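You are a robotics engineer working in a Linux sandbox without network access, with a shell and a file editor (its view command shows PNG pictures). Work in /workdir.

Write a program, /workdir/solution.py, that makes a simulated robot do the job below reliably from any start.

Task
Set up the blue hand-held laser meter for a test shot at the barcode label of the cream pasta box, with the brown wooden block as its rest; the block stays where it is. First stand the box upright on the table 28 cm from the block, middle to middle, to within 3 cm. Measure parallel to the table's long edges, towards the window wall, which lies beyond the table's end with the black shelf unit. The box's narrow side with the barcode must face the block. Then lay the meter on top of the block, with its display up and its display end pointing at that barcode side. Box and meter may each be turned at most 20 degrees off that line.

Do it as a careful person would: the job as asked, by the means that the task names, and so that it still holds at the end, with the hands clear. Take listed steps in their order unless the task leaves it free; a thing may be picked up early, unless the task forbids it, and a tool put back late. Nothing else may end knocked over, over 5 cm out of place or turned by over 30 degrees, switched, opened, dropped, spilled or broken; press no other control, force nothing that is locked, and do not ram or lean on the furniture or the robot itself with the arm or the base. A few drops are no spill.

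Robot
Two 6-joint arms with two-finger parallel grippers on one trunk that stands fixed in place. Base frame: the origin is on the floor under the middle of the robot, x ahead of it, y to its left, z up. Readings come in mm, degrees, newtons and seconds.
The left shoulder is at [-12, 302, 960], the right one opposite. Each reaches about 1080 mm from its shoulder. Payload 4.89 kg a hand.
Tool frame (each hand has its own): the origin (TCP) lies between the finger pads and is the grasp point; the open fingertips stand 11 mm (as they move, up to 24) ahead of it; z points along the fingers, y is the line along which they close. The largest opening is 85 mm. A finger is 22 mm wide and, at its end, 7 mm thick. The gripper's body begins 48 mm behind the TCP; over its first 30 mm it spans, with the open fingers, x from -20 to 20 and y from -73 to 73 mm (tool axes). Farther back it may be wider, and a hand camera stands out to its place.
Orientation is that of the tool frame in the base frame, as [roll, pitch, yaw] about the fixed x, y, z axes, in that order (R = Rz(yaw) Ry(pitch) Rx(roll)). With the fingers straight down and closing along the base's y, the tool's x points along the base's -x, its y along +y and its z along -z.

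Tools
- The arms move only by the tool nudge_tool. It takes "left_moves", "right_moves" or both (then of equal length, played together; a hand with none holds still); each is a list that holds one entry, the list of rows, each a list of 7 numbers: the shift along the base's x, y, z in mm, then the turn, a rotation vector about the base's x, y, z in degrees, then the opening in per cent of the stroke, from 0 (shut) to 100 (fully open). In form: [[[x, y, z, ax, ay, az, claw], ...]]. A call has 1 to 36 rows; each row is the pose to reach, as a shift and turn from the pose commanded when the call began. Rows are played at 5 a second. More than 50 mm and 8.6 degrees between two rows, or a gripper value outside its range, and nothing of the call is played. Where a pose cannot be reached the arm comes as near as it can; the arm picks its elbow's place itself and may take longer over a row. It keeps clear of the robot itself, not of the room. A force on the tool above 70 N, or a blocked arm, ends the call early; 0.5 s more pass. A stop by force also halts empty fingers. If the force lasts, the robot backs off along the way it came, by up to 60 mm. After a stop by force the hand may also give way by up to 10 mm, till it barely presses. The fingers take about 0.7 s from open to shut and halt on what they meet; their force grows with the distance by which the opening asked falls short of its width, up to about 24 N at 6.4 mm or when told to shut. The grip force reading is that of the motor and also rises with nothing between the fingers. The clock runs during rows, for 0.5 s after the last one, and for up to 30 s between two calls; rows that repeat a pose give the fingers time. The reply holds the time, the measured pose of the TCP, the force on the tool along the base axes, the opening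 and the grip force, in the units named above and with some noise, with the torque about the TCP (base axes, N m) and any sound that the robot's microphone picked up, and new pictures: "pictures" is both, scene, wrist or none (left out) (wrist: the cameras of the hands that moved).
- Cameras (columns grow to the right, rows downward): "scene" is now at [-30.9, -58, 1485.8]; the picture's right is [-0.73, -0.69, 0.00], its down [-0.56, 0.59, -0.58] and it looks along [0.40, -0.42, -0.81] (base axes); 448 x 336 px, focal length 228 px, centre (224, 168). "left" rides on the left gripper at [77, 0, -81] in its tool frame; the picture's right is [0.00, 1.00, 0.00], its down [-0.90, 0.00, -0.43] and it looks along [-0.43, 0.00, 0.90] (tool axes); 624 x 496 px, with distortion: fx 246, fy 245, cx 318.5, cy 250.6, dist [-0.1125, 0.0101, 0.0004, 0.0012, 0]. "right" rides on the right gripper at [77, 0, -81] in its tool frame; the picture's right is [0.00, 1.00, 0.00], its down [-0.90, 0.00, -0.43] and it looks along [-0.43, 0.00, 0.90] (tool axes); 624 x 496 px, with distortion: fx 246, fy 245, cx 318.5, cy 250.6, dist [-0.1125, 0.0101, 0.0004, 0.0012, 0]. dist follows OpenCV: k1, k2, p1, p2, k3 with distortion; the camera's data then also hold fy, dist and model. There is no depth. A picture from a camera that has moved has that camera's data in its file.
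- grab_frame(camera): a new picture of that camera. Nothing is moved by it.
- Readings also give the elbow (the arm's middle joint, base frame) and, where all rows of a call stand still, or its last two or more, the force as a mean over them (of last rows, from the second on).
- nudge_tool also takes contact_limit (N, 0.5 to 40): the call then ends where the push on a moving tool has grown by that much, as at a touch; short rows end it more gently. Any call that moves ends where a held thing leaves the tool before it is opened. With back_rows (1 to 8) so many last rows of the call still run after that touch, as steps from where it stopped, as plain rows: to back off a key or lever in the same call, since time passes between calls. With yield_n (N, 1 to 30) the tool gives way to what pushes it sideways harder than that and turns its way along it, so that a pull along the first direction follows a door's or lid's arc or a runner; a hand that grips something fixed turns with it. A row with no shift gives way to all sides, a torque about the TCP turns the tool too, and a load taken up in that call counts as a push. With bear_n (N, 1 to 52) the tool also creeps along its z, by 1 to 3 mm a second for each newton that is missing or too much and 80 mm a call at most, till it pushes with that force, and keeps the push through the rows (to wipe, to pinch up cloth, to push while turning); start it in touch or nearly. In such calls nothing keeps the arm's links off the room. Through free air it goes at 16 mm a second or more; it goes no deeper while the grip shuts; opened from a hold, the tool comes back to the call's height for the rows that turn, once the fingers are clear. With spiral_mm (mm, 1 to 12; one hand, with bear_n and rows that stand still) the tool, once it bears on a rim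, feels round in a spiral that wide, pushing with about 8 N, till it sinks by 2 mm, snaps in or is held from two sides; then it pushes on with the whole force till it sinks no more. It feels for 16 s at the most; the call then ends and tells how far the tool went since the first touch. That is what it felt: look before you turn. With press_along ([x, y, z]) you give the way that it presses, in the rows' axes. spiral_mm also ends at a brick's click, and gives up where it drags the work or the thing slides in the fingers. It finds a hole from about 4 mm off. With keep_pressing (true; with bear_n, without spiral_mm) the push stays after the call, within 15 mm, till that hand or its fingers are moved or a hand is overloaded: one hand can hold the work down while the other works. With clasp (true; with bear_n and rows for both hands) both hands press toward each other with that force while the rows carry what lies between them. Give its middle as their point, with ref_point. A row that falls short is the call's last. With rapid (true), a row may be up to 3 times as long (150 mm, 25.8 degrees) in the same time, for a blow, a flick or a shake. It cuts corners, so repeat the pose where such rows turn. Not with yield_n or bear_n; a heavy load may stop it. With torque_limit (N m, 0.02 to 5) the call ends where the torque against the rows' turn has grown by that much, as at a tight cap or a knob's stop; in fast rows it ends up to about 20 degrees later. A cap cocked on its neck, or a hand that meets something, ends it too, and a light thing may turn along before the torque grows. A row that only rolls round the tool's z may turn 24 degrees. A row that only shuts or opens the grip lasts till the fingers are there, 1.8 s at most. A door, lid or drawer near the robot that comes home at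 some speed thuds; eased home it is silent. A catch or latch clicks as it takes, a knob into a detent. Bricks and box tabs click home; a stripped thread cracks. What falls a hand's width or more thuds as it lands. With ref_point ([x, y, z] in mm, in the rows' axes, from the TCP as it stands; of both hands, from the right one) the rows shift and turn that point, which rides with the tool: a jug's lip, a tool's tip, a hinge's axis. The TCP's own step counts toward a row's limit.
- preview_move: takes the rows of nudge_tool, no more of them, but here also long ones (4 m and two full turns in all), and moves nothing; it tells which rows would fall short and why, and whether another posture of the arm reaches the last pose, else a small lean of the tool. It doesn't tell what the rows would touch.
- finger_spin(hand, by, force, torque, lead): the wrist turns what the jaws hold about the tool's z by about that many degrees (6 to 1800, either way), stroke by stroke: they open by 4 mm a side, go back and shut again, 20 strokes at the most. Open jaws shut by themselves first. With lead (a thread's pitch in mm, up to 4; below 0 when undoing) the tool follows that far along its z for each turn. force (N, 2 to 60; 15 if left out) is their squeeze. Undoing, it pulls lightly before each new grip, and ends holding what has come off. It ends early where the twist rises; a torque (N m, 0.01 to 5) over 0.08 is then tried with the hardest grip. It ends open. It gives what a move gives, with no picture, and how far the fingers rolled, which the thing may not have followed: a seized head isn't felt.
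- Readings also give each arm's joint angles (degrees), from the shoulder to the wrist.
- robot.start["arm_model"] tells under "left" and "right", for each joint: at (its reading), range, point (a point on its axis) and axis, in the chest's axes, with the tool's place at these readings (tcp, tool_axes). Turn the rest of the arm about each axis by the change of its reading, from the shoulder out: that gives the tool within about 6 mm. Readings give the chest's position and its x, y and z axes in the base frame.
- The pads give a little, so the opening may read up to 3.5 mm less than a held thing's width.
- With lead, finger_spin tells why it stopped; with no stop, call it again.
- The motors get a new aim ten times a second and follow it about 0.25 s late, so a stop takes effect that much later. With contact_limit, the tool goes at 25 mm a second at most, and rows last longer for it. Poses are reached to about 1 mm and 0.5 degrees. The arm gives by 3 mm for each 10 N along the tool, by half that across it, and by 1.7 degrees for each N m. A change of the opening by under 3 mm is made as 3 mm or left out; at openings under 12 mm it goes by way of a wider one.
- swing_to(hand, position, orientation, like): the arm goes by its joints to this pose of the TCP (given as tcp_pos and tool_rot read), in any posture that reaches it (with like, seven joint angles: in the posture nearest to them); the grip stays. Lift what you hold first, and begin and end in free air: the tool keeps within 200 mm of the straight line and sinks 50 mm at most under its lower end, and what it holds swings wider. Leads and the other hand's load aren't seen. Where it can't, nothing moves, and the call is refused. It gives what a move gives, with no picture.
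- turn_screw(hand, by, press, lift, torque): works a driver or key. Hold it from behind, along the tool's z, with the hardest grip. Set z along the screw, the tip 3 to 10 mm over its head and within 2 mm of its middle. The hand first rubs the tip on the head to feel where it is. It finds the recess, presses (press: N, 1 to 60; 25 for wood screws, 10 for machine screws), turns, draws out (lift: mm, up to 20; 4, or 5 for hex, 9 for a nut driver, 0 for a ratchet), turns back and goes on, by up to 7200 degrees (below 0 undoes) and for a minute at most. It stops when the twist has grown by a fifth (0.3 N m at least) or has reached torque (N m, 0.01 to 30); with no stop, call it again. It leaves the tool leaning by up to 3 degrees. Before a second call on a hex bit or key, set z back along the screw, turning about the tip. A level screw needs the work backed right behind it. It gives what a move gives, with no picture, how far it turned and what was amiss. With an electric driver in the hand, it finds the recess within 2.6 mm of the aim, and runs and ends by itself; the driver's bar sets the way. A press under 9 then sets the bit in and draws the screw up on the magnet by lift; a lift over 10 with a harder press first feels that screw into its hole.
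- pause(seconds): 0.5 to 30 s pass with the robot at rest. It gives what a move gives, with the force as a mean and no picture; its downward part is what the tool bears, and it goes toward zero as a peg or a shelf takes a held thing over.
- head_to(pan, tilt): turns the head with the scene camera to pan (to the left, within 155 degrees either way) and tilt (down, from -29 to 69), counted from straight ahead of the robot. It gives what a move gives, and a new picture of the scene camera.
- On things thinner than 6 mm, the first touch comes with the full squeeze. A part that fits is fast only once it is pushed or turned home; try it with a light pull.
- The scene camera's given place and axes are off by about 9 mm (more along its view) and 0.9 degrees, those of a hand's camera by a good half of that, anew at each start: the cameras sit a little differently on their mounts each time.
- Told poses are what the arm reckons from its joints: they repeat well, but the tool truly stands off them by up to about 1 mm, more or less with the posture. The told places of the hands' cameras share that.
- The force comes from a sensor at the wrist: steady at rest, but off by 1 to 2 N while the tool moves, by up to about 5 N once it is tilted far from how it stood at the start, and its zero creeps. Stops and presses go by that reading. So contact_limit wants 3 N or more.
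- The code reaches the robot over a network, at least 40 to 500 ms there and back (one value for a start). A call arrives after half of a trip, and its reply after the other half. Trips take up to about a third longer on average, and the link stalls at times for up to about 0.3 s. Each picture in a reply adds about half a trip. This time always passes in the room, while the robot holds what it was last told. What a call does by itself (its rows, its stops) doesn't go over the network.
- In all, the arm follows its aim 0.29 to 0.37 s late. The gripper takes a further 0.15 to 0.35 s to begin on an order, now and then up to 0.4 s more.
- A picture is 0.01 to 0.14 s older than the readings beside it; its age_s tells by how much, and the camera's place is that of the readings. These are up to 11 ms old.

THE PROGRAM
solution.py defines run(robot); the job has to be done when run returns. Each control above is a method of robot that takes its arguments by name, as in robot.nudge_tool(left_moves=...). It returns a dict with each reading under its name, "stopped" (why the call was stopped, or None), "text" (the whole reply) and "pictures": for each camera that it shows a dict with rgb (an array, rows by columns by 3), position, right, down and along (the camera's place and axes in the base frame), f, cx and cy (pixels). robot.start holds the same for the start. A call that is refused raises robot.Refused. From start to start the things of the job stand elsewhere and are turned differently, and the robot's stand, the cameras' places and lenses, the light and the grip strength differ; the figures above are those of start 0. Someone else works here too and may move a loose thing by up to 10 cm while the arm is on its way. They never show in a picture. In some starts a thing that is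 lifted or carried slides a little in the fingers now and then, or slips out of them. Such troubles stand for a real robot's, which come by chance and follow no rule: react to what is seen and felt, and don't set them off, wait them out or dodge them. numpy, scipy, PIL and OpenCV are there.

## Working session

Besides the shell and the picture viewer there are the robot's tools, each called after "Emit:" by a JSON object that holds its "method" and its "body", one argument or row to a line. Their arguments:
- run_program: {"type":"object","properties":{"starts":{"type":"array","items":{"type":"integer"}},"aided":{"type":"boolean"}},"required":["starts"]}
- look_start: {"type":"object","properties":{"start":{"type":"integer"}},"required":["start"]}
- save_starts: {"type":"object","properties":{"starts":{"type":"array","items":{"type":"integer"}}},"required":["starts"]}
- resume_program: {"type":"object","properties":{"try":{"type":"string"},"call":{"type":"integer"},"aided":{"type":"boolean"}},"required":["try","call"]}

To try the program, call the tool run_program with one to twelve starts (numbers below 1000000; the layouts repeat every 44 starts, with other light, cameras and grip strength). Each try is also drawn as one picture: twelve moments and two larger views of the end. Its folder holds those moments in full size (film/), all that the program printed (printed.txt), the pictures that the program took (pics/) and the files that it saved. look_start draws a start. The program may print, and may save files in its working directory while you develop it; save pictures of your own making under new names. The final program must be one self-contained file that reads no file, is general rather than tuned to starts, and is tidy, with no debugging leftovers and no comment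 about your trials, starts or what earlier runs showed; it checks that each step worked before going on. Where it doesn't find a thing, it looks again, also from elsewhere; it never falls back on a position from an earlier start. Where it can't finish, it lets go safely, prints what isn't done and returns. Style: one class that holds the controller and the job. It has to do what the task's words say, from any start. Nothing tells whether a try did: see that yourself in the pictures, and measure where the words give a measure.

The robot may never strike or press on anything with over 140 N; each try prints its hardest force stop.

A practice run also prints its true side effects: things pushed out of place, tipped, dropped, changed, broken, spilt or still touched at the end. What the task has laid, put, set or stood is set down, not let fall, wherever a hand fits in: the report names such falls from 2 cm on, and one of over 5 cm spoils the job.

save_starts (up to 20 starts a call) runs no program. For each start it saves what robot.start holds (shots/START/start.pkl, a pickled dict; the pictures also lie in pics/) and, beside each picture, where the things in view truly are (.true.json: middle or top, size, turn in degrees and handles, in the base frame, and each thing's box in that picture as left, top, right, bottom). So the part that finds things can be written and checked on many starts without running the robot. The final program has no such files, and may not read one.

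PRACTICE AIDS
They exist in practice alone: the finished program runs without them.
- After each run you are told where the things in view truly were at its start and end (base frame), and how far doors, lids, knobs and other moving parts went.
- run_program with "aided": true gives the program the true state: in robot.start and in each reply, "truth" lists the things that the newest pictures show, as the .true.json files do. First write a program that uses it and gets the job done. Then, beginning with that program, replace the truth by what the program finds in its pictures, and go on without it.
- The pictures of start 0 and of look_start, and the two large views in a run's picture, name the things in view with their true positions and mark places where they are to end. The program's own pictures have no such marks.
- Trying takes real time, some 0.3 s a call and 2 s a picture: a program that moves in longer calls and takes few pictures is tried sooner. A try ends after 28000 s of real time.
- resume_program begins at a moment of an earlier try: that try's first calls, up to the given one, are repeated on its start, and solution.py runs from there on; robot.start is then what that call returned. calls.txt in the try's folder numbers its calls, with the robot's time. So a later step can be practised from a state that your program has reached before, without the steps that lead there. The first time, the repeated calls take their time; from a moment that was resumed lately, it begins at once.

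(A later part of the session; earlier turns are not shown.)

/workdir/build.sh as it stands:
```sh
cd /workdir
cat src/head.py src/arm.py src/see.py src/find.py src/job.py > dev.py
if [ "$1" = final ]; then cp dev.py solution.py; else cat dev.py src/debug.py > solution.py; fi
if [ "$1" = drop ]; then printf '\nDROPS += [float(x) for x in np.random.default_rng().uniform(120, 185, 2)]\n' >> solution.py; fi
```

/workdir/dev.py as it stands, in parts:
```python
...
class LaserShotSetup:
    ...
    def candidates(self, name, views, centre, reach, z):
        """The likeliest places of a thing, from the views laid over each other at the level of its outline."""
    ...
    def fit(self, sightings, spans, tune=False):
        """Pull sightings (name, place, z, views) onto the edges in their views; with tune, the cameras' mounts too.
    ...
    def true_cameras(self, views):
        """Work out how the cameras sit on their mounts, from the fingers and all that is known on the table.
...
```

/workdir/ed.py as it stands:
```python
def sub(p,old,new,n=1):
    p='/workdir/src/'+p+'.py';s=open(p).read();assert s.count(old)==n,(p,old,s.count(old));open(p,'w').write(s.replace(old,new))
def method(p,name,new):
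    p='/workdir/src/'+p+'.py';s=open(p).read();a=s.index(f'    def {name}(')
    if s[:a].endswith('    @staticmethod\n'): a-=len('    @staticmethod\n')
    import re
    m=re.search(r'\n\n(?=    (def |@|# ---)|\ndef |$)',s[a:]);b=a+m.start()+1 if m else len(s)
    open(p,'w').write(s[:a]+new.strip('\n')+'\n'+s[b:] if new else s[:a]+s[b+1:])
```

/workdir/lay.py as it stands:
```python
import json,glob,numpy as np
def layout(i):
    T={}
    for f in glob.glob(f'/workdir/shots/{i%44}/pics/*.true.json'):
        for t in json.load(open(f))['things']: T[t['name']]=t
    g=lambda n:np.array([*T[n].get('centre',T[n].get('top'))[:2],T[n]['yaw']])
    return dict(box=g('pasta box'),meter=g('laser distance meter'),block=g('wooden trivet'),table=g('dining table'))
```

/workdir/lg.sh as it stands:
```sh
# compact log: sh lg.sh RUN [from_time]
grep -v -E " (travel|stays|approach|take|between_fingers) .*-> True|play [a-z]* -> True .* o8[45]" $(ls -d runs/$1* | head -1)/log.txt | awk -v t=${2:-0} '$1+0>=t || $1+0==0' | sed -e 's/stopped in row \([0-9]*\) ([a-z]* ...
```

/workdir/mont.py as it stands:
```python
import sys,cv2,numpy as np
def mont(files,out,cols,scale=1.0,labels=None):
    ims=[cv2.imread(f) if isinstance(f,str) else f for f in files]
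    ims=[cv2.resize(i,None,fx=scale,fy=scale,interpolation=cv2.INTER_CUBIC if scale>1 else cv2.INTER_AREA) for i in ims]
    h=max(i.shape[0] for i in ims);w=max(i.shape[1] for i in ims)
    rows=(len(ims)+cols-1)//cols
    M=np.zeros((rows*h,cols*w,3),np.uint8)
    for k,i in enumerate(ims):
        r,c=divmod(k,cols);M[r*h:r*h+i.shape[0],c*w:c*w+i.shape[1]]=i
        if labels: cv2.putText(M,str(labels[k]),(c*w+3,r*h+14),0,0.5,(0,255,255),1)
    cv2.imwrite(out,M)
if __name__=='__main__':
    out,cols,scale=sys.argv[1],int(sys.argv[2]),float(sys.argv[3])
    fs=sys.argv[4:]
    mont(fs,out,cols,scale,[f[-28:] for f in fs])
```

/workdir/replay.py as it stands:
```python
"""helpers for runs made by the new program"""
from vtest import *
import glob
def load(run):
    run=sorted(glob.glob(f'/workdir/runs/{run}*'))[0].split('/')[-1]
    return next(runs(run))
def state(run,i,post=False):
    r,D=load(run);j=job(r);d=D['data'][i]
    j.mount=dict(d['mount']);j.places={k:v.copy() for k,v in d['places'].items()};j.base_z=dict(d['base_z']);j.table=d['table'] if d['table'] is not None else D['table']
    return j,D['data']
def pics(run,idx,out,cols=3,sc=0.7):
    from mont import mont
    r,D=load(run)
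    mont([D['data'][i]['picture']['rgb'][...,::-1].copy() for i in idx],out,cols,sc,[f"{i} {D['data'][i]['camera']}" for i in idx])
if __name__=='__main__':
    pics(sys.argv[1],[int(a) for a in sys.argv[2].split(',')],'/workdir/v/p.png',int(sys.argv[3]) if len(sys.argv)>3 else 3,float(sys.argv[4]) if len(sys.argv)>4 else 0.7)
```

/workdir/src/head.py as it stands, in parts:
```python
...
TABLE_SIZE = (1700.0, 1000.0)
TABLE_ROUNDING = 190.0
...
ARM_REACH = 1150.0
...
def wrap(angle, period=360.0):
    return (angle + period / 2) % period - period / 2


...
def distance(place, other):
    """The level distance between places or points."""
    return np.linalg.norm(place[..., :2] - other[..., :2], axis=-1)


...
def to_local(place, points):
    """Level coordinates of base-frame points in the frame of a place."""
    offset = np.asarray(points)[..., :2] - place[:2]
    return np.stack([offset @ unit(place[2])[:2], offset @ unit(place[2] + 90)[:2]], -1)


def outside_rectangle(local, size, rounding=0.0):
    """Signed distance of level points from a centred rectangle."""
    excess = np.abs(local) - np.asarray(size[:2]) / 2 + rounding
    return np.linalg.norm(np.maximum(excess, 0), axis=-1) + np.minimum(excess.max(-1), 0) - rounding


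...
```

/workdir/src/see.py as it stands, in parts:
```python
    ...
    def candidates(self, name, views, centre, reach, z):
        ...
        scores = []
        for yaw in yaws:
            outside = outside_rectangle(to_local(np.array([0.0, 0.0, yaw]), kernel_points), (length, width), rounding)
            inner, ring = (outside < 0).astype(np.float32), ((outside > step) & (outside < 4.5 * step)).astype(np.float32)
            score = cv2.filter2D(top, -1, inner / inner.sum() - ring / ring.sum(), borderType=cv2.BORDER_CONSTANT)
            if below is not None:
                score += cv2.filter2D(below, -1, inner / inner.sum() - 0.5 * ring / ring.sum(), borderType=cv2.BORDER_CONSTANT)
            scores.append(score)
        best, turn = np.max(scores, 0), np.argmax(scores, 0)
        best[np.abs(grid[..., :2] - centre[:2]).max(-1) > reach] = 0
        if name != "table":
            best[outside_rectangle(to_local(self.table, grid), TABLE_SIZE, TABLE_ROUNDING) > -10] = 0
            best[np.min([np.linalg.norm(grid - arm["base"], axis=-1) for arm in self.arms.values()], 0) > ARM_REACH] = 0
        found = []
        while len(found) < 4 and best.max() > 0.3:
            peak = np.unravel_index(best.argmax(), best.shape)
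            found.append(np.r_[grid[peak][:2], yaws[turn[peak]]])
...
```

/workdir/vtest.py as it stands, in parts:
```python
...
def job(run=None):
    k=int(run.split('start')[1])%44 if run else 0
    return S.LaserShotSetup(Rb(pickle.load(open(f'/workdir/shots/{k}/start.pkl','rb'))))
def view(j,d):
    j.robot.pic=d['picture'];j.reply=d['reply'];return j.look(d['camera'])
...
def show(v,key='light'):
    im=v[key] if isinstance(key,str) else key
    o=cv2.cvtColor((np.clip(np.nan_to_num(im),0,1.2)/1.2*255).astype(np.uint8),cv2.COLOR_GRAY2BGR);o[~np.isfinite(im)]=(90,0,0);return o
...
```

```bash
cd /workdir && python3 ev.py 016; cat > t18.py <<'E'
from replay import *
import re
from mont import mont
ims=[];names=[]
for p in sorted(glob.glob(f'/workdir/runs/{sys.argv[1]}*')):
    r,D=load(p.split('/')[-1]);L=open(p+'/log.txt').read().splitlines()
    for k,l in enumerate(L):
        if l.startswith('DROP') or 'meter' in ''.join(x for x in L[:k] if ' take ' in x)[-40:] and 'left the tool' in l:
            n=next(x for x in L[k:] if ' locate meter' in x);i=int(re.search(r'#(\d+)',n)[1]);d=D['data'][i];t=d['T'].get('meter')
            loc=S.to_local(d['places']['block'],np.array(t['centre'])).round() if t else None
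            if not t or np.abs(loc).max()<200:
                print(r,l[:10],n.split('->')[1][:45],t and (t['centre'],t['yaw']),loc)
                ims.append(d['picture']['rgb'][...,::-1].copy());names.append(f'{r} {i}')
mont(ims,'v/p.png',4,0.55,names)
E
python3 t18.py 016
```

```text
016_start1 |Br0 t926 |Ml0 moved |Ml0 out@134.9 nome#24 |Ml0 t828
016_start3 |Br45 t929 nobo#12 |Ml0 nome#18 moved |Ml-12 out@134.8 nome#23 |Ml-12 t828
016_start4 |Br0 t926 |Ml0 moved |Ml0 out@120.8 nome#22 |Ml0 t827
016_start7 |Br0 t927 |Mr-12 out@102.2 |Mr-12 out@121.5 |Mr0 out@143.9 |Mr0 t830
016_start12 |Br0 t927 |Mr12 out@132.0 |Mr0 t828
016_start1 DROP 132.9  False #24 [584.8, -69.6, -45.3] 765.0 [0.1s] ([488.0, 37.0, 797.0], -45.0) [144.  -7.]
016_start1 DROP 174.0  False #24 [584.8, -69.6, -45.3] 765.0 [0.1s] ([488.0, 37.0, 797.0], -45.0) [144.  -7.]
016_start12 DROP 157.2  True #19 [397.0, 373.9, 274.4] 765.0 [0.2s] ([400.0, 374.0, 778.0], -85.0) [172. -18.]
016_start12 DROP 140.7  True #19 [397.0, 373.9, 274.4] 765.0 [0.2s] ([400.0, 374.0, 778.0], -85.0) [172. -18.]
016_start3 DROP 177.8  False #23 [710.8, 198.3, -45.6] 765.0 [0.1s] ([594.0, 324.0, 778.0], -48.0) [171.  -6.]
016_start3 DROP 146.3  False #23 [710.8, 198.3, -45.6] 765.0 [0.1s] ([594.0, 324.0, 778.0], -48.0) [171.  -6.]
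016_start4 DROP 154.0  False #22 [569.2, 16.7, -44.9] 765.0 [0.1s] ([436.0, 113.0, 778.0], -42.0) [162.  26.]
016_start4 DROP 158.8  False #22 [569.2, 16.7, -44.9] 765.0 [0.1s] ([436.0, 113.0, 778.0], -42.0) [162.  26.]
016_start7 DROP 161.4  True #27 [644.0, -230.2, 266.3] 765.0 [0.2s] ([643.0, -234.0, 778.0], -93.0) [165.  -2.]
```

View /workdir/v/p.png

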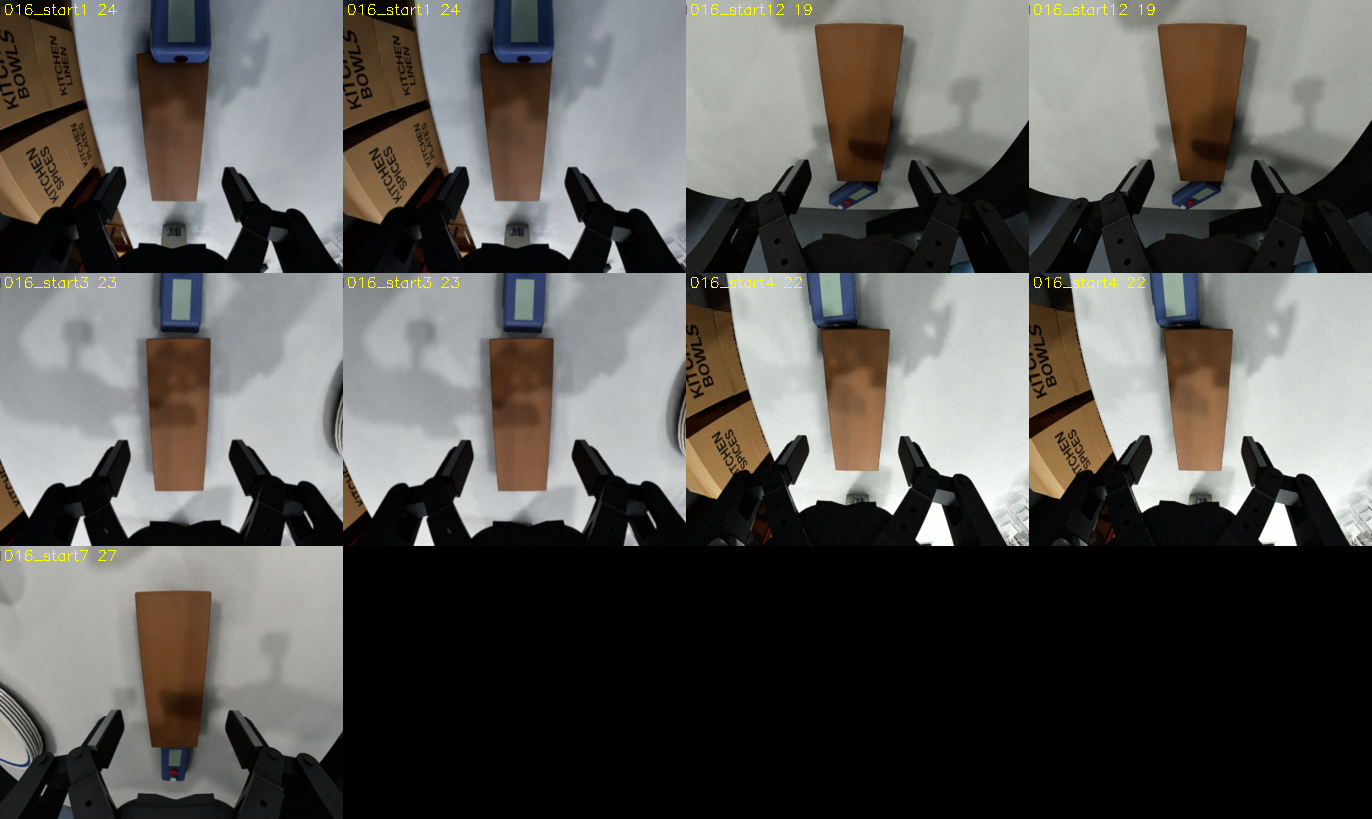

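```bash
cd /workdir && for r in 016_start1 016_start3 016_start4; do grep -B4 -A6 "stays meter .* False" runs/$r/log.txt | grep -E "locate|stays" | cut -c1-100; done; grep -E "find_table|true_cam" runs/016_start1/log.txt | cut -c1-220; sh lg.sh 016_start1 134 | head -14; cat > t19.py <<'E'
from replay import *
from mont import mont
r,D=load('015_start1');data=D['data'];j=job(r);vs=[view(j,d) for d in data[:4]]
j.true_cameras(vs);print(j.mount)
for g in j.candidates('table',vs,np.array([800.,0]),900,765.): print(g,j.fit([('table',g,765.,vs)],(16,8,4))[0])
print(j.fit([('table',np.array([1060,-5,135.]),765.,vs)],(16,8,4))[0])
ims=[]
for v in vs:
    o=show(v,'table');ims.append(o)
mont(ims,'v/p.png',4,0.45,list('abcd'))
E
python3 t19.py
```

```text
 108.1 locate meter -> True #18 [448.4, 117.2, 32.1] 765.0 [0.2s]
 108.1 stays meter left -> True  [0.2s]
 110.8 locate meter -> True #19 [481.6, 79.2, 25.4] 765.0 [0.2s]
 110.8 stays meter left -> False  [0.2s]
 115.6 locate meter -> True #20 [481.3, 79.0, 25.4] 765.0 [0.2s]
 107.1 locate meter -> True #17 [517.6, -61.2, 257.6] 765.0 [0.1s]
 107.1 stays meter left -> True  [0.1s]
 109.6 locate meter -> False #18 [517.6, -61.2, 257.6] 765.0 [0.1s]
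 109.6 stays meter left -> False  [0.1s]
 113.7 locate meter -> True #19 [564.5, -88.0, 260.4] 765.0 [0.1s]
  96.9 locate meter -> True #16 [701.1, 250.3, 29.1] 765.0 [0.2s]
  96.9 stays meter left -> True  [0.2s]
  99.3 locate meter -> True #17 [655.5, 188.1, 30.6] 765.0 [0.2s]
  99.3 stays meter left -> False  [0.2s]
 103.4 locate meter -> True #18 [655.2, 187.5, 30.7] 765.0 [0.1s]
  16.9 true_cameras -> 0.64 ({'left': [0.9, -1.2, 4.9, 0.4, -0.0, -0.2], 'right': [-1.5, -1.9, 28.5, 0.5, 0.2, 0.1]}, {}, None) [0.5s]
  16.9 true_cameras -> 0.25 ({'left': [0.9, -1.7, 4.7, 0.1, -0.1, -0.2], 'right': [-1.4, -2.1, 28.2, 0.4, 0.1, 0.0]}, {}, [1592.1, 575.1, 51.9]) [0.3s]
  16.9 find_table -> False None [1.1s]
  24.1 true_cameras -> 0.64 ({'left': [0.9, -0.9, 4.8, 0.5, -0.0, -0.2], 'right': [-1.7, -1.2, 28.5, 0.8, 0.3, 0.3]}, {}, None) [0.6s]
  24.1 true_cameras -> 0.68 ({'left': [1.9, -1.8, 4.5, 0.0, -0.5, -0.0], 'right': [-2.3, -1.6, 28.3, 0.6, 0.5, -0.0]}, {}, [1055.9, -14.5, 134.5]) [0.4s]
  24.1 find_table -> True [1055.9, -14.5, 134.5] [1.2s]
  35.8 true_cameras -> 0.66 ({'left': [0.9, -1.8, 4.0, -0.0, -0.1, -0.3], 'right': [-2.2, -2.3, 28.2, 0.5, 0.5, -0.2]}, {'box': [659.5, -242.1, 65.6], 'block': [584.5, -70.9, 134.7], 'meter': [447.9, 116.6, 31.7]}, [1056
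DROP 132.95046410715074
 134.9 play left -> True  [585.0, -69.8, 851.4] F[-0.2, 0.3, 0.1] o61.5
DROP 174.01998893152583
 136.9 set_claw left -> None  [584.8, -69.6, 851.4] F[-0.6, 0.2, 0.3] o61.1
 138.4 locate meter -> False #24 [584.8, -69.6, -45.3] 765.0
 138.4 viewpoint meter -> ['left', [-32.1, 49.8, 50.7, -5.0, -0.2, -2.1], [559.1, -54.8, 1116.7]] 
 141.6 locate meter -> True #25 [488.9, 33.2, 314.9] 784.5
 141.6 plan meter -> {'hand': 'left', 'grip': [0.0, 0.0, 0.0, 27.0, 85.0, 0.0], 'end': [584.7, -69.5, -45.1], 'end_z': 800.0, 'cost': 0.01, 'choice': [0, 0]} 
 145.3 locate meter -> True #26 [488.4, 34.4, 314.9] 784.5
 148.1 locate meter -> True #27 [489.9, 32.4, 314.5] 785.0
 154.8 set_claw left -> None  [483.6, 38.7, 811.3] F[-0.7, 0.5, 0.8] o48.1
 157.0 play left -> True  [483.7, 38.7, 850.5] F[0.1, -0.2, -0.9] o48.1
 159.5 play left -> True  [584.8, -69.8, 850.9] F[-0.8, 0.4, -0.5] o48.1
 161.8 play left -> False TOUCH8 p [585.1, -69.4, 828.5] F[-0.2, 0.1, -0.5] o48.1
{'left': array([ 0.90809158, -0.98559914,  4.93979978,  0.35915611, -0.02053455,
       -0.17597426]), 'right': array([-1.55759943, -1.97373352, 28.32078383,  0.46593417,  0.16221823,
        0.06054763])}
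[1160.  280.  171.] (array([1148.82137307,  289.2330684 ,  170.88912827]), 0.15558125866670774, np.float64(1.6583333333333334))
[480. 300.   0.] (array([778.24705303, 342.00850625,  -2.45268561]), 0.09667682547809034, np.float64(1.4083333333333334))
[1700.  700.   57.] (array([1621.22217356,  609.82420293,   52.07788121]), 0.22749513330432786, np.float64(1.2))
[1420. -360.  141.] (array([1379.24414744, -329.16547708,  136.20503925]), 0.22451794663659574, np.float64(1.8166666666666667))
(array([1056.34639358,   -7.82472674,  135.09768538]), 0.6328600998370892, np.float64(1.825))
```

View /workdir/v/p.png

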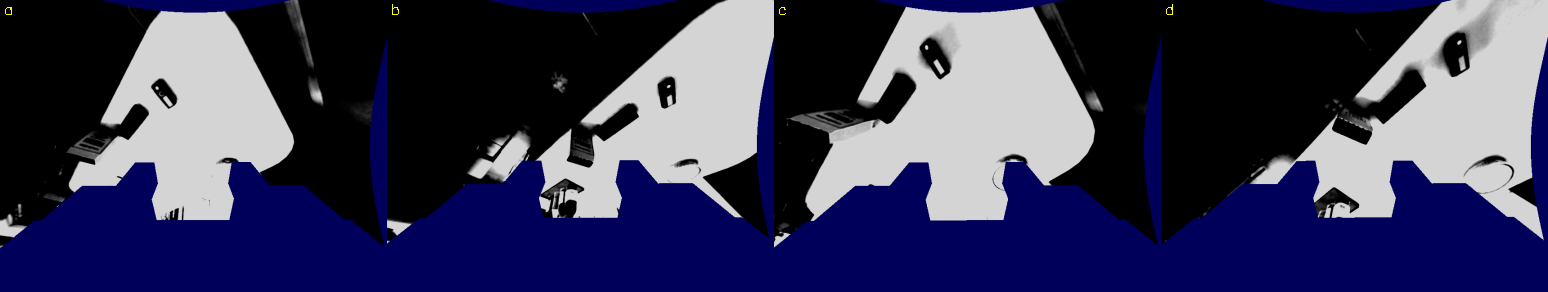

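```bash
cd /workdir && python3 - <<'E'
from ed import *
s=open('src/see.py').read()
a=s.index('        best, turn = np.max(scores, 0), np.argmax(scores, 0)');b=s.index('    @staticmethod\n    def edge_marks')
s=s[:a]+'''        allowed = np.abs(grid[..., :2] - centre[:2]).max(-1) <= reach
        if name != "table":
            allowed &= outside_rectangle(to_local(self.table, grid), TABLE_SIZE, TABLE_ROUNDING) < -10
            allowed &= np.min([distance(grid, arm["base"]) for arm in self.arms.values()], 0) < ARM_REACH
        count, apart, turned = (12, 250, 10) if name == "table" else (4, 0.4 * length, 180)
        scores, found = np.array(scores) * allowed, []
        while len(found) < count and scores.max() > 0.3:
            turn, row, column = np.unravel_index(scores.argmax(), scores.shape)
            found.append(np.r_[grid[row, column, :2], yaws[turn]])
            alike = np.abs(wrap(yaws - yaws[turn], 180)) < turned
            scores[alike[:, None, None] & (distance(grid, found[-1]) < apart)] = 0
        return found

'''+s[b:]
open('src/see.py','w').write(s)
E
sh build.sh; cat > t19.py <<'E'
from replay import *
import multiprocessing as mp
from lay import layout
def f(run):
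    r,D=load(run);data=[d for d in D['data'] if d['camera']!='scene'];j=job(r)
    if len(data)<4: return ''
    vs=[view(j,d) for d in data[:4]];j.true_cameras(vs);T=layout(int(r.split('start')[1])%44)['table']
    fits=[j.fit([('table',g,765.,vs)],(16,8,4))[0] for g in j.candidates('table',vs,np.array([800.,0]),900,765.)]
    good=[S.distance(p,T)<40 and abs(S.wrap(p[2]-T[2],180))<2 for p,_,_ in fits]
    return r,good.index(True) if any(good) else -1,round(max([s for (p,s,_),g in zip(fits,good) if g],default=0),2),round(max([s for (p,s,_),g in zip(fits,good) if not g],default=0),2)
rs=[p.split('/')[-2] for pat in sys.argv[1:] for p in sorted(glob.glob(f'/workdir/runs/{pat}*/data.pkl'))]
o=[x for x in mp.Pool(2).map(f,rs,1) if x];print(len(o),np.bincount([x[1]+1 for x in o]));print([x for x in o if x[1]!=0 or x[2]-x[3]<0.1])
E
OMP_NUM_THREADS=1 python3 t19.py 007 008 009 014 015 016
```

```text
42 [ 0 38  4]
[('007_start1', 1, 0.63, 0.39), ('009_start1', 1, 0.64, 0.39), ('015_start1', 1, 0.63, 0.4), ('016_start1', 1, 0.62, 0.39)]
```

Emit:
{"method": "run_program", "body": {
  "starts": [15,16,17,18,19,20,21,22,23,24,25,26],
  "aided": true
}}

```text
start 15: the program ran to its end; ended at 170 s after 72 calls; force stops 0; side effects: none; picture: runs/017_start15/film.png
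truly, at the start (base frame, mm): pasta box middle [699.0, -136.0, 860.0], turned -115.0 degrees; dining table top [1075.0, -14.0, 765.0], turned 135.0 degrees; laser distance meter middle [595.0, 7.0, 778.0], turned 148.0 degrees; wooden trivet middle [697.0, 214.0, 782.0], turned 135.0 degrees; distance meter clear button middle [628.0, -13.0, 794.0], slid to -0.0 (shut 0.0, open 3.0); distance meter measure button middle [606.0, 1.0, 794.0], slid to -0.0 (shut 0.0, open 3.0)
truly, at the end (base frame, mm): pasta box middle [893.0, 13.0, 860.0], turned 135.0 degrees; dining table top [1075.0, -14.0, 765.0], turned 135.0 degrees; laser distance meter middle [697.0, 212.0, 813.0], turned -46.0 degrees; wooden trivet middle [697.0, 214.0, 782.0], turned 135.0 degrees
truly, parts that move: distance meter clear button slides from 0 (shut) to 3 (open) mm: -0 at the start, -0 to -0 on the way, -0 at the end; distance meter measure button slides from 0 (shut) to 3 (open) mm: -0 at the start, -0 to -0 on the way, -0 at the end
['Done: the box stands in line with the block, and the meter lies on the block, aimed at the barcode.'] t 170.0 plans 3 pics 26

start 16: the program ran to its end; ended at 141 s after 64 calls; force stops 0; side effects: none; picture: runs/017_start16/film.png
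truly, at the start (base frame, mm): pasta box middle [771.0, -325.0, 860.0], turned -115.0 degrees; dining table top [1075.0, -14.0, 765.0], turned 135.0 degrees; laser distance meter middle [705.0, 115.0, 778.0], turned -147.0 degrees; wooden trivet middle [812.0, -51.0, 782.0], turned 135.0 degrees; distance meter measure button middle [715.0, 122.0, 794.0], slid to -0.0 (shut 0.0, open 3.0); distance meter clear button middle [737.0, 136.0, 794.0], slid to -0.0 (shut 0.0, open 3.0)
truly, at the end (base frame, mm): pasta box middle [1005.0, -244.0, 860.0], turned 135.0 degrees; dining table top [1075.0, -14.0, 765.0], turned 135.0 degrees; laser distance meter middle [812.0, -52.0, 813.0], turned -45.0 degrees; wooden trivet middle [812.0, -51.0, 782.0], turned 135.0 degrees
truly, parts that move: distance meter measure button slides from 0 (shut) to 3 (open) mm: -0 at the start, -0 to -0 on the way, -0 at the end; distance meter clear button slides from 0 (shut) to 3 (open) mm: -0 at the start, -0 to -0 on the way, -0 at the end
['Done: the box stands in line with the block, and the meter lies on the block, aimed at the barcode.'] t 141.0 plans 2 pics 24

start 17: the program ran to its end; ended at 178 s after 72 calls; force stops 0; side effects: none; picture: runs/017_start17/film.png
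truly, at the start (base frame, mm): pasta box middle [676.0, -161.0, 860.0], turned -115.0 degrees; dining table top [1075.0, -14.0, 765.0], turned 135.0 degrees; laser distance meter middle [547.0, 14.0, 778.0], turned -127.0 degrees; wooden trivet middle [717.0, 189.0, 782.0], turned 135.0 degrees; distance meter clear button middle [570.0, 45.0, 794.0], slid to -0.0 (shut 0.0, open 3.0); distance meter measure button middle [554.0, 24.0, 794.0], slid to -0.0 (shut 0.0, open 3.0)
truly, at the end (base frame, mm): pasta box middle [915.0, -8.0, 860.0], turned 139.0 degrees; dining table top [1075.0, -14.0, 765.0], turned 135.0 degrees; laser distance meter middle [718.0, 188.0, 813.0], turned -46.0 degrees; wooden trivet middle [717.0, 189.0, 782.0], turned 135.0 degrees
truly, parts that move: distance meter clear button slides from 0 (shut) to 3 (open) mm: -0 at the start, -0 to -0 on the way, -0 at the end; distance meter measure button slides from 0 (shut) to 3 (open) mm: -0 at the start, -0 to -0 on the way, -0 at the end
['Done: the box stands in line with the block, and the meter lies on the block, aimed at the barcode.'] t 178.2 plans 3 pics 27

start 18: the program ran to its end; ended at 292 s after 151 calls; force stops 0; side effects: none; picture: runs/017_start18/film.png
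truly, at the start (base frame, mm): pasta box middle [456.0, 74.0, 860.0], turned -115.0 degrees; dining table top [1075.0, -14.0, 765.0], turned 135.0 degrees; laser distance meter middle [397.0, 334.0, 778.0], turned -49.0 degrees; wooden trivet middle [444.0, 412.0, 782.0], turned 135.0 degrees; distance meter clear button middle [373.0, 362.0, 794.0], slid to -0.0 (shut 0.0, open 3.0); distance meter measure button middle [390.0, 343.0, 794.0], slid to -0.0 (shut 0.0, open 3.0)
truly, at the end (base frame, mm): pasta box middle [643.0, 211.0, 860.0], turned 135.0 degrees; dining table top [1075.0, -14.0, 765.0], turned 135.0 degrees; laser distance meter middle [444.0, 413.0, 813.0], turned -46.0 degrees; wooden trivet middle [444.0, 412.0, 782.0], turned 135.0 degrees; distance meter measure button middle [435.0, 421.0, 829.0], slid to -0.0 (shut 0.0, open 3.0); distance meter clear button middle [417.0, 440.0, 829.0], slid to -0.0 (shut 0.0, open 3.0)
truly, parts that move: distance meter clear button slides from 0 (shut) to 3 (open) mm: -0 at the start, -0 to -0 on the way, -0 at the end; distance meter measure button slides from 0 (shut) to 3 (open) mm: -0 at the start, -0 to -0 on the way, -0 at the end
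['Done: the box stands in line with the block, and the meter lies on the block, aimed at the barcode.'] t 292.2 plans 10 pics 54

start 19: the program ran to its end; ended at 166 s after 70 calls; force stops 0; side effects: none; picture: runs/017_start19/film.png
truly, at the start (base frame, mm): pasta box middle [846.0, 44.0, 860.0], turned -115.0 degrees; dining table top [1075.0, -14.0, 765.0], turned 135.0 degrees; laser distance meter middle [431.0, 152.0, 778.0], turned 22.0 degrees; wooden trivet middle [765.0, 233.0, 782.0], turned 135.0 degrees; distance meter measure button middle [420.0, 147.0, 794.0], slid to -0.0 (shut 0.0, open 3.0); distance meter clear button middle [395.0, 138.0, 794.0], slid to -0.0 (shut 0.0, open 3.0)
truly, at the end (base frame, mm): pasta box middle [956.0, 33.0, 860.0], turned 140.0 degrees; dining table top [1075.0, -14.0, 765.0], turned 135.0 degrees; laser distance meter middle [764.0, 232.0, 813.0], turned -48.0 degrees; wooden trivet middle [765.0, 233.0, 782.0], turned 135.0 degrees
truly, parts that move: distance meter measure button slides from 0 (shut) to 3 (open) mm: -0 at the start, -0 to -0 on the way, -0 at the end; distance meter clear button slides from 0 (shut) to 3 (open) mm: -0 at the start, -0 to -0 on the way, -0 at the end
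['Done: the box stands in line with the block, and the meter lies on the block, aimed at the barcode.'] t 165.9 plans 3 pics 26

start 20: the program ran to its end; ended at 209 s after 102 calls; force stops 0; side effects: none; picture: runs/017_start20/film.png
truly, at the start (base frame, mm): pasta box middle [325.0, 56.0, 860.0], turned -160.0 degrees; dining table top [700.0, -420.0, 765.0], turned 90.0 degrees; laser distance meter middle [476.0, 100.0, 778.0], turned -109.0 degrees; wooden trivet middle [751.0, 162.0, 782.0], turned 90.0 degrees; distance meter clear button middle [488.0, 136.0, 794.0], slid to -0.0 (shut 0.0, open 3.0); distance meter measure button middle [480.0, 111.0, 794.0], slid to -0.0 (shut 0.0, open 3.0); tumbler middle [861.0, -260.0, 813.0], turned 91.0 degrees
truly, at the end (base frame, mm): pasta box middle [752.0, -115.0, 860.0], turned 89.0 degrees; dining table top [700.0, -420.0, 765.0], turned 90.0 degrees; laser distance meter middle [751.0, 154.0, 813.0], turned -90.0 degrees; wooden trivet middle [751.0, 162.0, 782.0], turned 90.0 degrees
truly, parts that move: distance meter clear button slides from 0 (shut) to 3 (open) mm: -0 at the start, -0 to -0 on the way, -0 at the end; distance meter measure button slides from 0 (shut) to 3 (open) mm: -0 at the start, -0 to -0 on the way, -0 at the end
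['Done: the box stands in line with the block, and the meter lies on the block, aimed at the barcode.'] t 209.0 plans 5 pics 35

start 21: the program ran to its end; ended at 132 s after 62 calls; force stops 0; side effects: none; picture: runs/017_start21/film.png
truly, at the start (base frame, mm): pasta box middle [417.0, -558.0, 860.0], turned -160.0 degrees; dining table top [750.0, -720.0, 765.0], turned 90.0 degrees; laser distance meter middle [571.0, -207.0, 778.0], turned -174.0 degrees; wooden trivet middle [760.0, -381.0, 782.0], turned 90.0 degrees; distance meter measure button middle [583.0, -206.0, 794.0], slid to -0.0 (shut 0.0, open 3.0); distance meter clear button middle [609.0, -203.0, 794.0], slid to -0.0 (shut 0.0, open 3.0)
truly, at the end (base frame, mm): pasta box middle [758.0, -660.0, 860.0], turned 90.0 degrees; dining table top [750.0, -720.0, 765.0], turned 90.0 degrees; laser distance meter middle [759.0, -381.0, 813.0], turned -90.0 degrees; wooden trivet middle [760.0, -381.0, 782.0], turned 90.0 degrees
truly, parts that move: distance meter measure button slides from 0 (shut) to 3 (open) mm: -0 at the start, -0 to -0 on the way, -0 at the end; distance meter clear button slides from 0 (shut) to 3 (open) mm: -0 at the start, -0 to -0 on the way, -0 at the end
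['Done: the box stands in line with the block, and the meter lies on the block, aimed at the barcode.'] t 131.6 plans 2 pics 23

start 22: the program ran to its end; ended at 175 s after 84 calls; force stops 0; side effects: none; picture: runs/017_start22/film.png
truly, at the start (base frame, mm): pasta box middle [926.0, -321.0, 860.0], turned -115.0 degrees; dining table top [1075.0, -14.0, 765.0], turned 135.0 degrees; laser distance meter middle [653.0, -71.0, 778.0], turned -128.0 degrees; wooden trivet middle [752.0, 61.0, 782.0], turned 135.0 degrees; distance meter clear button middle [676.0, -41.0, 794.0], slid to -0.0 (shut 0.0, open 3.0); distance meter measure button middle [661.0, -61.0, 794.0], slid to -0.0 (shut 0.0, open 3.0)
truly, at the end (base frame, mm): pasta box middle [945.0, -132.0, 860.0], turned 135.0 degrees; dining table top [1075.0, -14.0, 765.0], turned 135.0 degrees; laser distance meter middle [752.0, 60.0, 813.0], turned -45.0 degrees; wooden trivet middle [752.0, 61.0, 782.0], turned 135.0 degrees
truly, parts that move: distance meter clear button slides from 0 (shut) to 3 (open) mm: -0 at the start, -0 to -0 on the way, -0 at the end; distance meter measure button slides from 0 (shut) to 3 (open) mm: -0 at the start, -0 to -0 on the way, -0 at the end
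['Done: the box stands in line with the block, and the meter lies on the block, aimed at the barcode.'] t 175.3 plans 4 pics 31

start 23: the program ran to its end; ended at 177 s after 90 calls; force stops 0; side effects: none; picture: runs/017_start23/film.png
truly, at the start (base frame, mm): pasta box middle [440.0, -732.0, 860.0], turned -160.0 degrees; dining table top [750.0, -720.0, 765.0], turned 90.0 degrees; laser distance meter middle [299.0, -283.0, 778.0], turned 174.0 degrees; wooden trivet middle [516.0, -299.0, 782.0], turned 90.0 degrees; distance meter clear button middle [337.0, -287.0, 794.0], slid to -0.0 (shut 0.0, open 3.0); distance meter measure button middle [311.0, -284.0, 794.0], slid to -0.0 (shut 0.0, open 3.0)
truly, at the end (base frame, mm): pasta box middle [515.0, -578.0, 860.0], turned 90.0 degrees; dining table top [750.0, -720.0, 765.0], turned 90.0 degrees; laser distance meter middle [515.0, -299.0, 813.0], turned -90.0 degrees; wooden trivet middle [516.0, -299.0, 782.0], turned 90.0 degrees; distance meter measure button middle [515.0, -287.0, 829.0], slid to -0.0 (shut 0.0, open 3.0); distance meter clear button middle [515.0, -261.0, 829.0], slid to -0.0 (shut 0.0, open 3.0)
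truly, parts that move: distance meter clear button slides from 0 (shut) to 3 (open) mm: -0 at the start, -0 to -0 on the way, -0 at the end; distance meter measure button slides from 0 (shut) to 3 (open) mm: -0 at the start, -0 to -0 on the way, -0 at the end
['Done: the box stands in line with the block, and the meter lies on the block, aimed at the barcode.'] t 177.2 plans 4 pics 31

start 24: the program ran to its end; ended at 160 s after 77 calls; force stops 0; side effects: none; picture: runs/017_start24/film.png
truly, at the start (base frame, mm): pasta box middle [418.0, -217.0, 860.0], turned -160.0 degrees; dining table top [700.0, -420.0, 765.0], turned 90.0 degrees; laser distance meter middle [402.0, -62.0, 778.0], turned -114.0 degrees; wooden trivet middle [599.0, 148.0, 782.0], turned 90.0 degrees; lid middle [550.0, -686.0, 1036.0], turned 101.0 degrees; distance meter clear button middle [418.0, -27.0, 794.0], slid to -0.0 (shut 0.0, open 3.0); distance meter measure button middle [407.0, -51.0, 794.0], slid to -0.0 (shut 0.0, open 3.0); vegetable oil bottle middle [550.0, -686.0, 905.0], turned 101.0 degrees; lid middle [550.0, -774.0, 1060.0], turned 109.0 degrees
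truly, at the end (base frame, mm): pasta box middle [600.0, -128.0, 860.0], turned 90.0 degrees; dining table top [700.0, -420.0, 765.0], turned 90.0 degrees; laser distance meter middle [600.0, 144.0, 813.0], turned -90.0 degrees; wooden trivet middle [599.0, 148.0, 782.0], turned 90.0 degrees
truly, parts that move: distance meter clear button slides from 0 (shut) to 3 (open) mm: -0 at the start, -0 to -0 on the way, -0 at the end; distance meter measure button slides from 0 (shut) to 3 (open) mm: -0 at the start, -0 to -0 on the way, -0 at the end
['Done: the box stands in line with the block, and the meter lies on the block, aimed at the barcode.'] t 159.7 plans 3 pics 27

start 25: the program ran to its end; ended at 136 s after 64 calls; force stops 0; side effects: none; picture: runs/017_start25/film.png
truly, at the start (base frame, mm): pasta box middle [466.0, -431.0, 860.0], turned -160.0 degrees; dining table top [750.0, -720.0, 765.0], turned 90.0 degrees; laser distance meter middle [466.0, -191.0, 778.0], turned 31.0 degrees; wooden trivet middle [749.0, -239.0, 782.0], turned 90.0 degrees; distance meter measure button middle [456.0, -197.0, 794.0], slid to -0.0 (shut 0.0, open 3.0); distance meter clear button middle [433.0, -210.0, 794.0], slid to -0.0 (shut 0.0, open 3.0); lid middle [600.0, -986.0, 1036.0], turned 101.0 degrees
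truly, at the end (base frame, mm): pasta box middle [748.0, -516.0, 860.0], turned 89.0 degrees; dining table top [750.0, -720.0, 765.0], turned 90.0 degrees; laser distance meter middle [747.0, -237.0, 813.0], turned -90.0 degrees; wooden trivet middle [749.0, -239.0, 782.0], turned 90.0 degrees
truly, parts that move: distance meter measure button slides from 0 (shut) to 3 (open) mm: -0 at the start, -0 to -0 on the way, -0 at the end; distance meter clear button slides from 0 (shut) to 3 (open) mm: -0 at the start, -0 to -0 on the way, -0 at the end
['Done: the box stands in line with the block, and the meter lies on the block, aimed at the barcode.'] t 136.0 plans 2 pics 23

start 26: the program ran to its end; ended at 225 s after 99 calls; force stops 0; side effects: none; picture: runs/017_start26/film.png
truly, at the start (base frame, mm): pasta box middle [943.0, -40.0, 860.0], turned -115.0 degrees; dining table top [1075.0, -14.0, 765.0], turned 135.0 degrees; laser distance meter middle [520.0, 301.0, 778.0], turned -88.0 degrees; wooden trivet middle [679.0, 6.0, 782.0], turned 135.0 degrees; distance meter measure button middle [520.0, 313.0, 794.0], slid to -0.0 (shut 0.0, open 3.0); distance meter clear button middle [519.0, 339.0, 794.0], slid to -0.0 (shut 0.0, open 3.0)
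truly, at the end (base frame, mm): pasta box middle [877.0, -192.0, 860.0], turned 135.0 degrees; dining table top [1075.0, -14.0, 765.0], turned 135.0 degrees; laser distance meter middle [678.0, 6.0, 813.0], turned -45.0 degrees; wooden trivet middle [679.0, 6.0, 782.0], turned 135.0 degrees
truly, parts that move: distance meter measure button slides from 0 (shut) to 3 (open) mm: -0 at the start, -0 to -0 on the way, -0 at the end; distance meter clear button slides from 0 (shut) to 3 (open) mm: -0 at the start, -0 to -0 on the way, -0 at the end
['Done: the box stands in line with the block, and the meter lies on the block, aimed at the barcode.'] t 224.5 plans 5 pics 36
```

```bash
cd /workdir && python3 ev.py 017
```

```text
017_start15 |Bl10 t930 |Ml0 moved |Ml0 t827
017_start16 |Br35 t935 nobo#12 |Mr0 t827
017_start17 |Br45 t929 nobo#12 |Ml0 moved |Ml0 t827
017_start18 |Bl0 |Bl0 t927 |Mr12 moved |Ml-12 out@148.5 |Ml-12 PLAYFALSE@162.4 |Mr0 out@187.1 |Mr12 out@205.9 |Mr12 out@224.8 |Mr12 out@247.3 |Ml-12 t829
017_start19 |Bl20 t934 |Ml0 moved |Ml0 t827
017_start20 |Br0 t945 |Br0 t926 |Ml0 out@137.4 |Ml0 out@157.3 |Ml0 t833
017_start21 |Br0 t926 |Mr0 t827
017_start22 |Br35 t935 nobo#12 |Ml0 moved |Ml0 out@129.0 |Ml0 t827
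017_start23 |Br0 t946 |Br0 t945 t945 |Br0 t926 |Ml12 t828
017_start24 |Bl0 t929 |Ml0 out@103.6 |Mr12 t834
017_start25 |Br0 t927 |Mr0 t828
017_start26 |Br35 t950 nobo#12 |Br10 t930 |Ml0 out@152.2 |Ml0 out@174.0 |Ml0 t827
```

```bash
cd /workdir && sh lg.sh 017_start18 110 | grep -v -E "viewp|set_claw" | cut -c1-170 | head -60; python3 t18.py 017_start18 >/dev/null
```

```text
 118.1 locate meter -> True #21 [395.2, 334.0, 310.8] 765.0
 120.6 play right -> True  [400.1, 328.1, 828.2] F[-1.0, 0.0, 0.4] o69.9
 120.6 locate meter -> True #22 [374.0, 258.5, 312.5] 765.0
 120.6 stays meter right -> False 
 120.6 approach meter -> False 
 124.8 play right -> True  [404.9, 322.3, 862.3] F[-0.5, -0.2, -0.6] o70.5
 124.8 locate meter -> True #23 [373.9, 258.1, 312.3] 765.0
 124.8 plan meter -> {'hand': 'left', 'grip': [0.0, -12.0, 0.0, 28.0, 85.0, 0.6], 'end': [444.0, 413.1, -45.3], 'end_z': 800.0, 'cost': 4.29, 'choice': [0, 4]} 
 136.9 locate meter -> True #24 [377.9, 258.0, 312.0] 765.0
 139.5 locate meter -> True #25 [378.7, 257.5, 311.9] 765.0
 146.3 play left -> True  [378.0, 258.1, 817.2] F[-0.4, 0.1, -2.2] o48.1
 148.5 play left -> False stopped in row 8 (left hand): the held thing left the tool; the commanded pose is now the measured o [434.7, 389.8, 851.8] F[-0.2, 0.2, -0.6] o2
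 152.6 locate meter -> True #27 [410.9, 331.2, 314.4] 765.0
 152.6 plan meter -> {'hand': 'left', 'grip': [0.0, -12.0, 0.0, 28.0, 70.0, 1.6], 'end': [444.0, 413.1, -45.3], 'end_z': 800.0, 'cost': 8.42, 'choice': [0, 14]} 
 157.7 locate meter -> True #28 [410.5, 332.7, 315.4] 765.0
 160.2 play left -> True  [416.2, 327.2, 827.5] F[0.0, -0.1, -0.1] o69.9
 160.2 locate meter -> True #29 [411.2, 332.2, 315.2] 765.0
 162.4 play left -> False TOUCH1 p [413.7, 330.0, 812.2] F[0.0, 0.0, 0.1] o69.9
 162.4 approach meter -> False 
 166.5 play left -> True  [421.4, 321.6, 862.4] F[0.1, 0.3, -0.4] o69.9
 166.5 locate meter -> True #30 [410.9, 332.8, 315.1] 765.0
 166.5 plan meter -> {'hand': 'right', 'grip': [180.0, 0.0, 0.0, 27.0, 62.0, 3.0], 'end': [427.4, 252.9, -45.3], 'end_z': 765.0, 'cost': 10.66, 'choice': [1, 17]} 
 177.0 locate meter -> True #31 [407.7, 330.8, 315.6] 765.0
 179.6 play right -> True  [407.2, 330.5, 828.1] F[-0.5, -0.2, -0.1] o62.1
 179.6 locate meter -> True #32 [407.1, 331.4, 315.6] 765.0
 182.6 play right -> True  [407.0, 332.0, 791.9] F[-0.5, -0.4, 0.3] o62.1
 187.1 play right -> False stopped in row 5 (right hand): the held thing left the tool; the commanded pose is now the measured  [407.6, 332.3, 850.5] F[-0.7, -0.2, -1.3] 
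 191.1 play right -> True  [407.5, 332.4, 863.4] F[-0.3, -0.5, -1.0] o62.1
 191.1 locate meter -> True #34 [406.2, 331.5, 315.9] 765.0
 191.1 plan meter -> {'hand': 'right', 'grip': [180.0, 12.0, 0.0, 28.0, 70.0, 1.6], 'end': [444.0, 413.1, -45.3], 'end_z': 800.0, 'cost': 8.12, 'choice': [1, 13]} 
 195.7 locate meter -> True #35 [405.5, 332.2, 315.9] 765.0
 198.3 play right -> True  [410.5, 327.7, 828.3] F[-0.4, 0.0, -0.2] o69.9
 198.3 locate meter -> True #36 [404.7, 332.8, 316.1] 765.0
 201.3 play right -> True  [405.2, 332.1, 792.3] F[-0.9, -0.3, 0.1] o69.9
 205.9 play right -> False stopped in row 5 (right hand): the held thing left the tool; the commanded pose is now the measured  [404.7, 332.0, 850.8] F[-0.6, -0.1, -0.4] 
 210.0 play right -> True  [406.8, 330.1, 862.9] F[-0.8, -0.2, -0.6] o70.5
 210.0 locate meter -> True #38 [405.1, 330.6, -405.1] 765.0
 210.0 plan meter -> {'hand': 'right', 'grip': [180.0, 12.0, 0.0, 28.0, 70.0, 1.6], 'end': [444.0, 413.1, -45.3], 'end_z': 800.0, 'cost': 7.87, 'choice': [1, 13]} 
 214.6 locate meter -> True #39 [405.7, 330.3, -405.1] 765.0
 217.2 play right -> True  [410.8, 325.1, 828.0] F[-0.7, -0.1, 0.1] o70.5
 217.2 locate meter -> True #40 [404.9, 331.1, -405.0] 765.0
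 220.3 play right -> True  [405.0, 331.3, 792.9] F[-0.8, 0.3, 0.2] o70.5
 224.8 play right -> False stopped in row 5 (right hand): the held thing left the tool; the commanded pose is now the measured  [404.9, 331.2, 849.8] F[-0.3, -0.1, -1.1] 
 229.0 play right -> True  [406.6, 328.8, 862.5] F[-0.5, 0.4, -0.6] o69.9
 229.0 locate meter -> True #42 [395.5, 334.5, -409.0] 765.0
 229.0 plan meter -> {'hand': 'right', 'grip': [180.0, 12.0, 0.0, 28.0, 70.0, 1.6], 'end': [444.0, 413.1, -45.3], 'end_z': 800.0, 'cost': 7.53, 'choice': [1, 13]} 
 234.8 locate meter -> True #43 [396.0, 334.3, -408.9] 765.0
 237.4 play right -> True  [400.0, 328.9, 828.2] F[-0.8, 0.2, 0.2] o69.9
 237.4 locate meter -> True #44 [395.0, 335.2, -408.7] 765.0
 240.4 play right -> True  [395.0, 335.1, 792.8] F[-0.2, 0.0, -0.1] o69.9
 245.3 play right -> True  [395.4, 335.1, 849.7] F[-0.6, 0.4, -1.8] o48.1
 247.3 play right -> False stopped in row 6 (right hand): the held thing left the tool; the commanded pose is now the measured  [443.5, 413.5, 851.5] F[-0.7, -0.5, 0.2] o
 251.2 play right -> True  [445.4, 412.0, 862.5] F[-0.9, 0.1, -0.8] o70.5
 251.2 locate meter -> True #46 [445.8, 405.8, -415.2] 800.0
 251.2 plan meter -> {'hand': 'left', 'grip': [0.0, -12.0, 0.0, 28.0, 85.0, 0.6], 'end': [444.0, 413.1, -45.3], 'end_z': 800.0, 'cost': 1.02, 'choice': [0, 4]} 
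 261.8 locate meter -> True #47 [450.0, 406.3, -415.3] 800.0
 264.6 locate meter -> True #48 [450.6, 405.6, -415.3] 800.0
 271.7 play left -> True  [450.7, 406.1, 851.6] F[0.3, -0.2, -2.1] o48.1
 273.5 play left -> True  [444.1, 412.9, 851.9] F[0.6, -0.6, -1.7] o48.1
 275.7 play left -> False TOUCH8 p [444.2, 413.3, 828.6] F[0.4, -0.4, 0.0] o48.1
```

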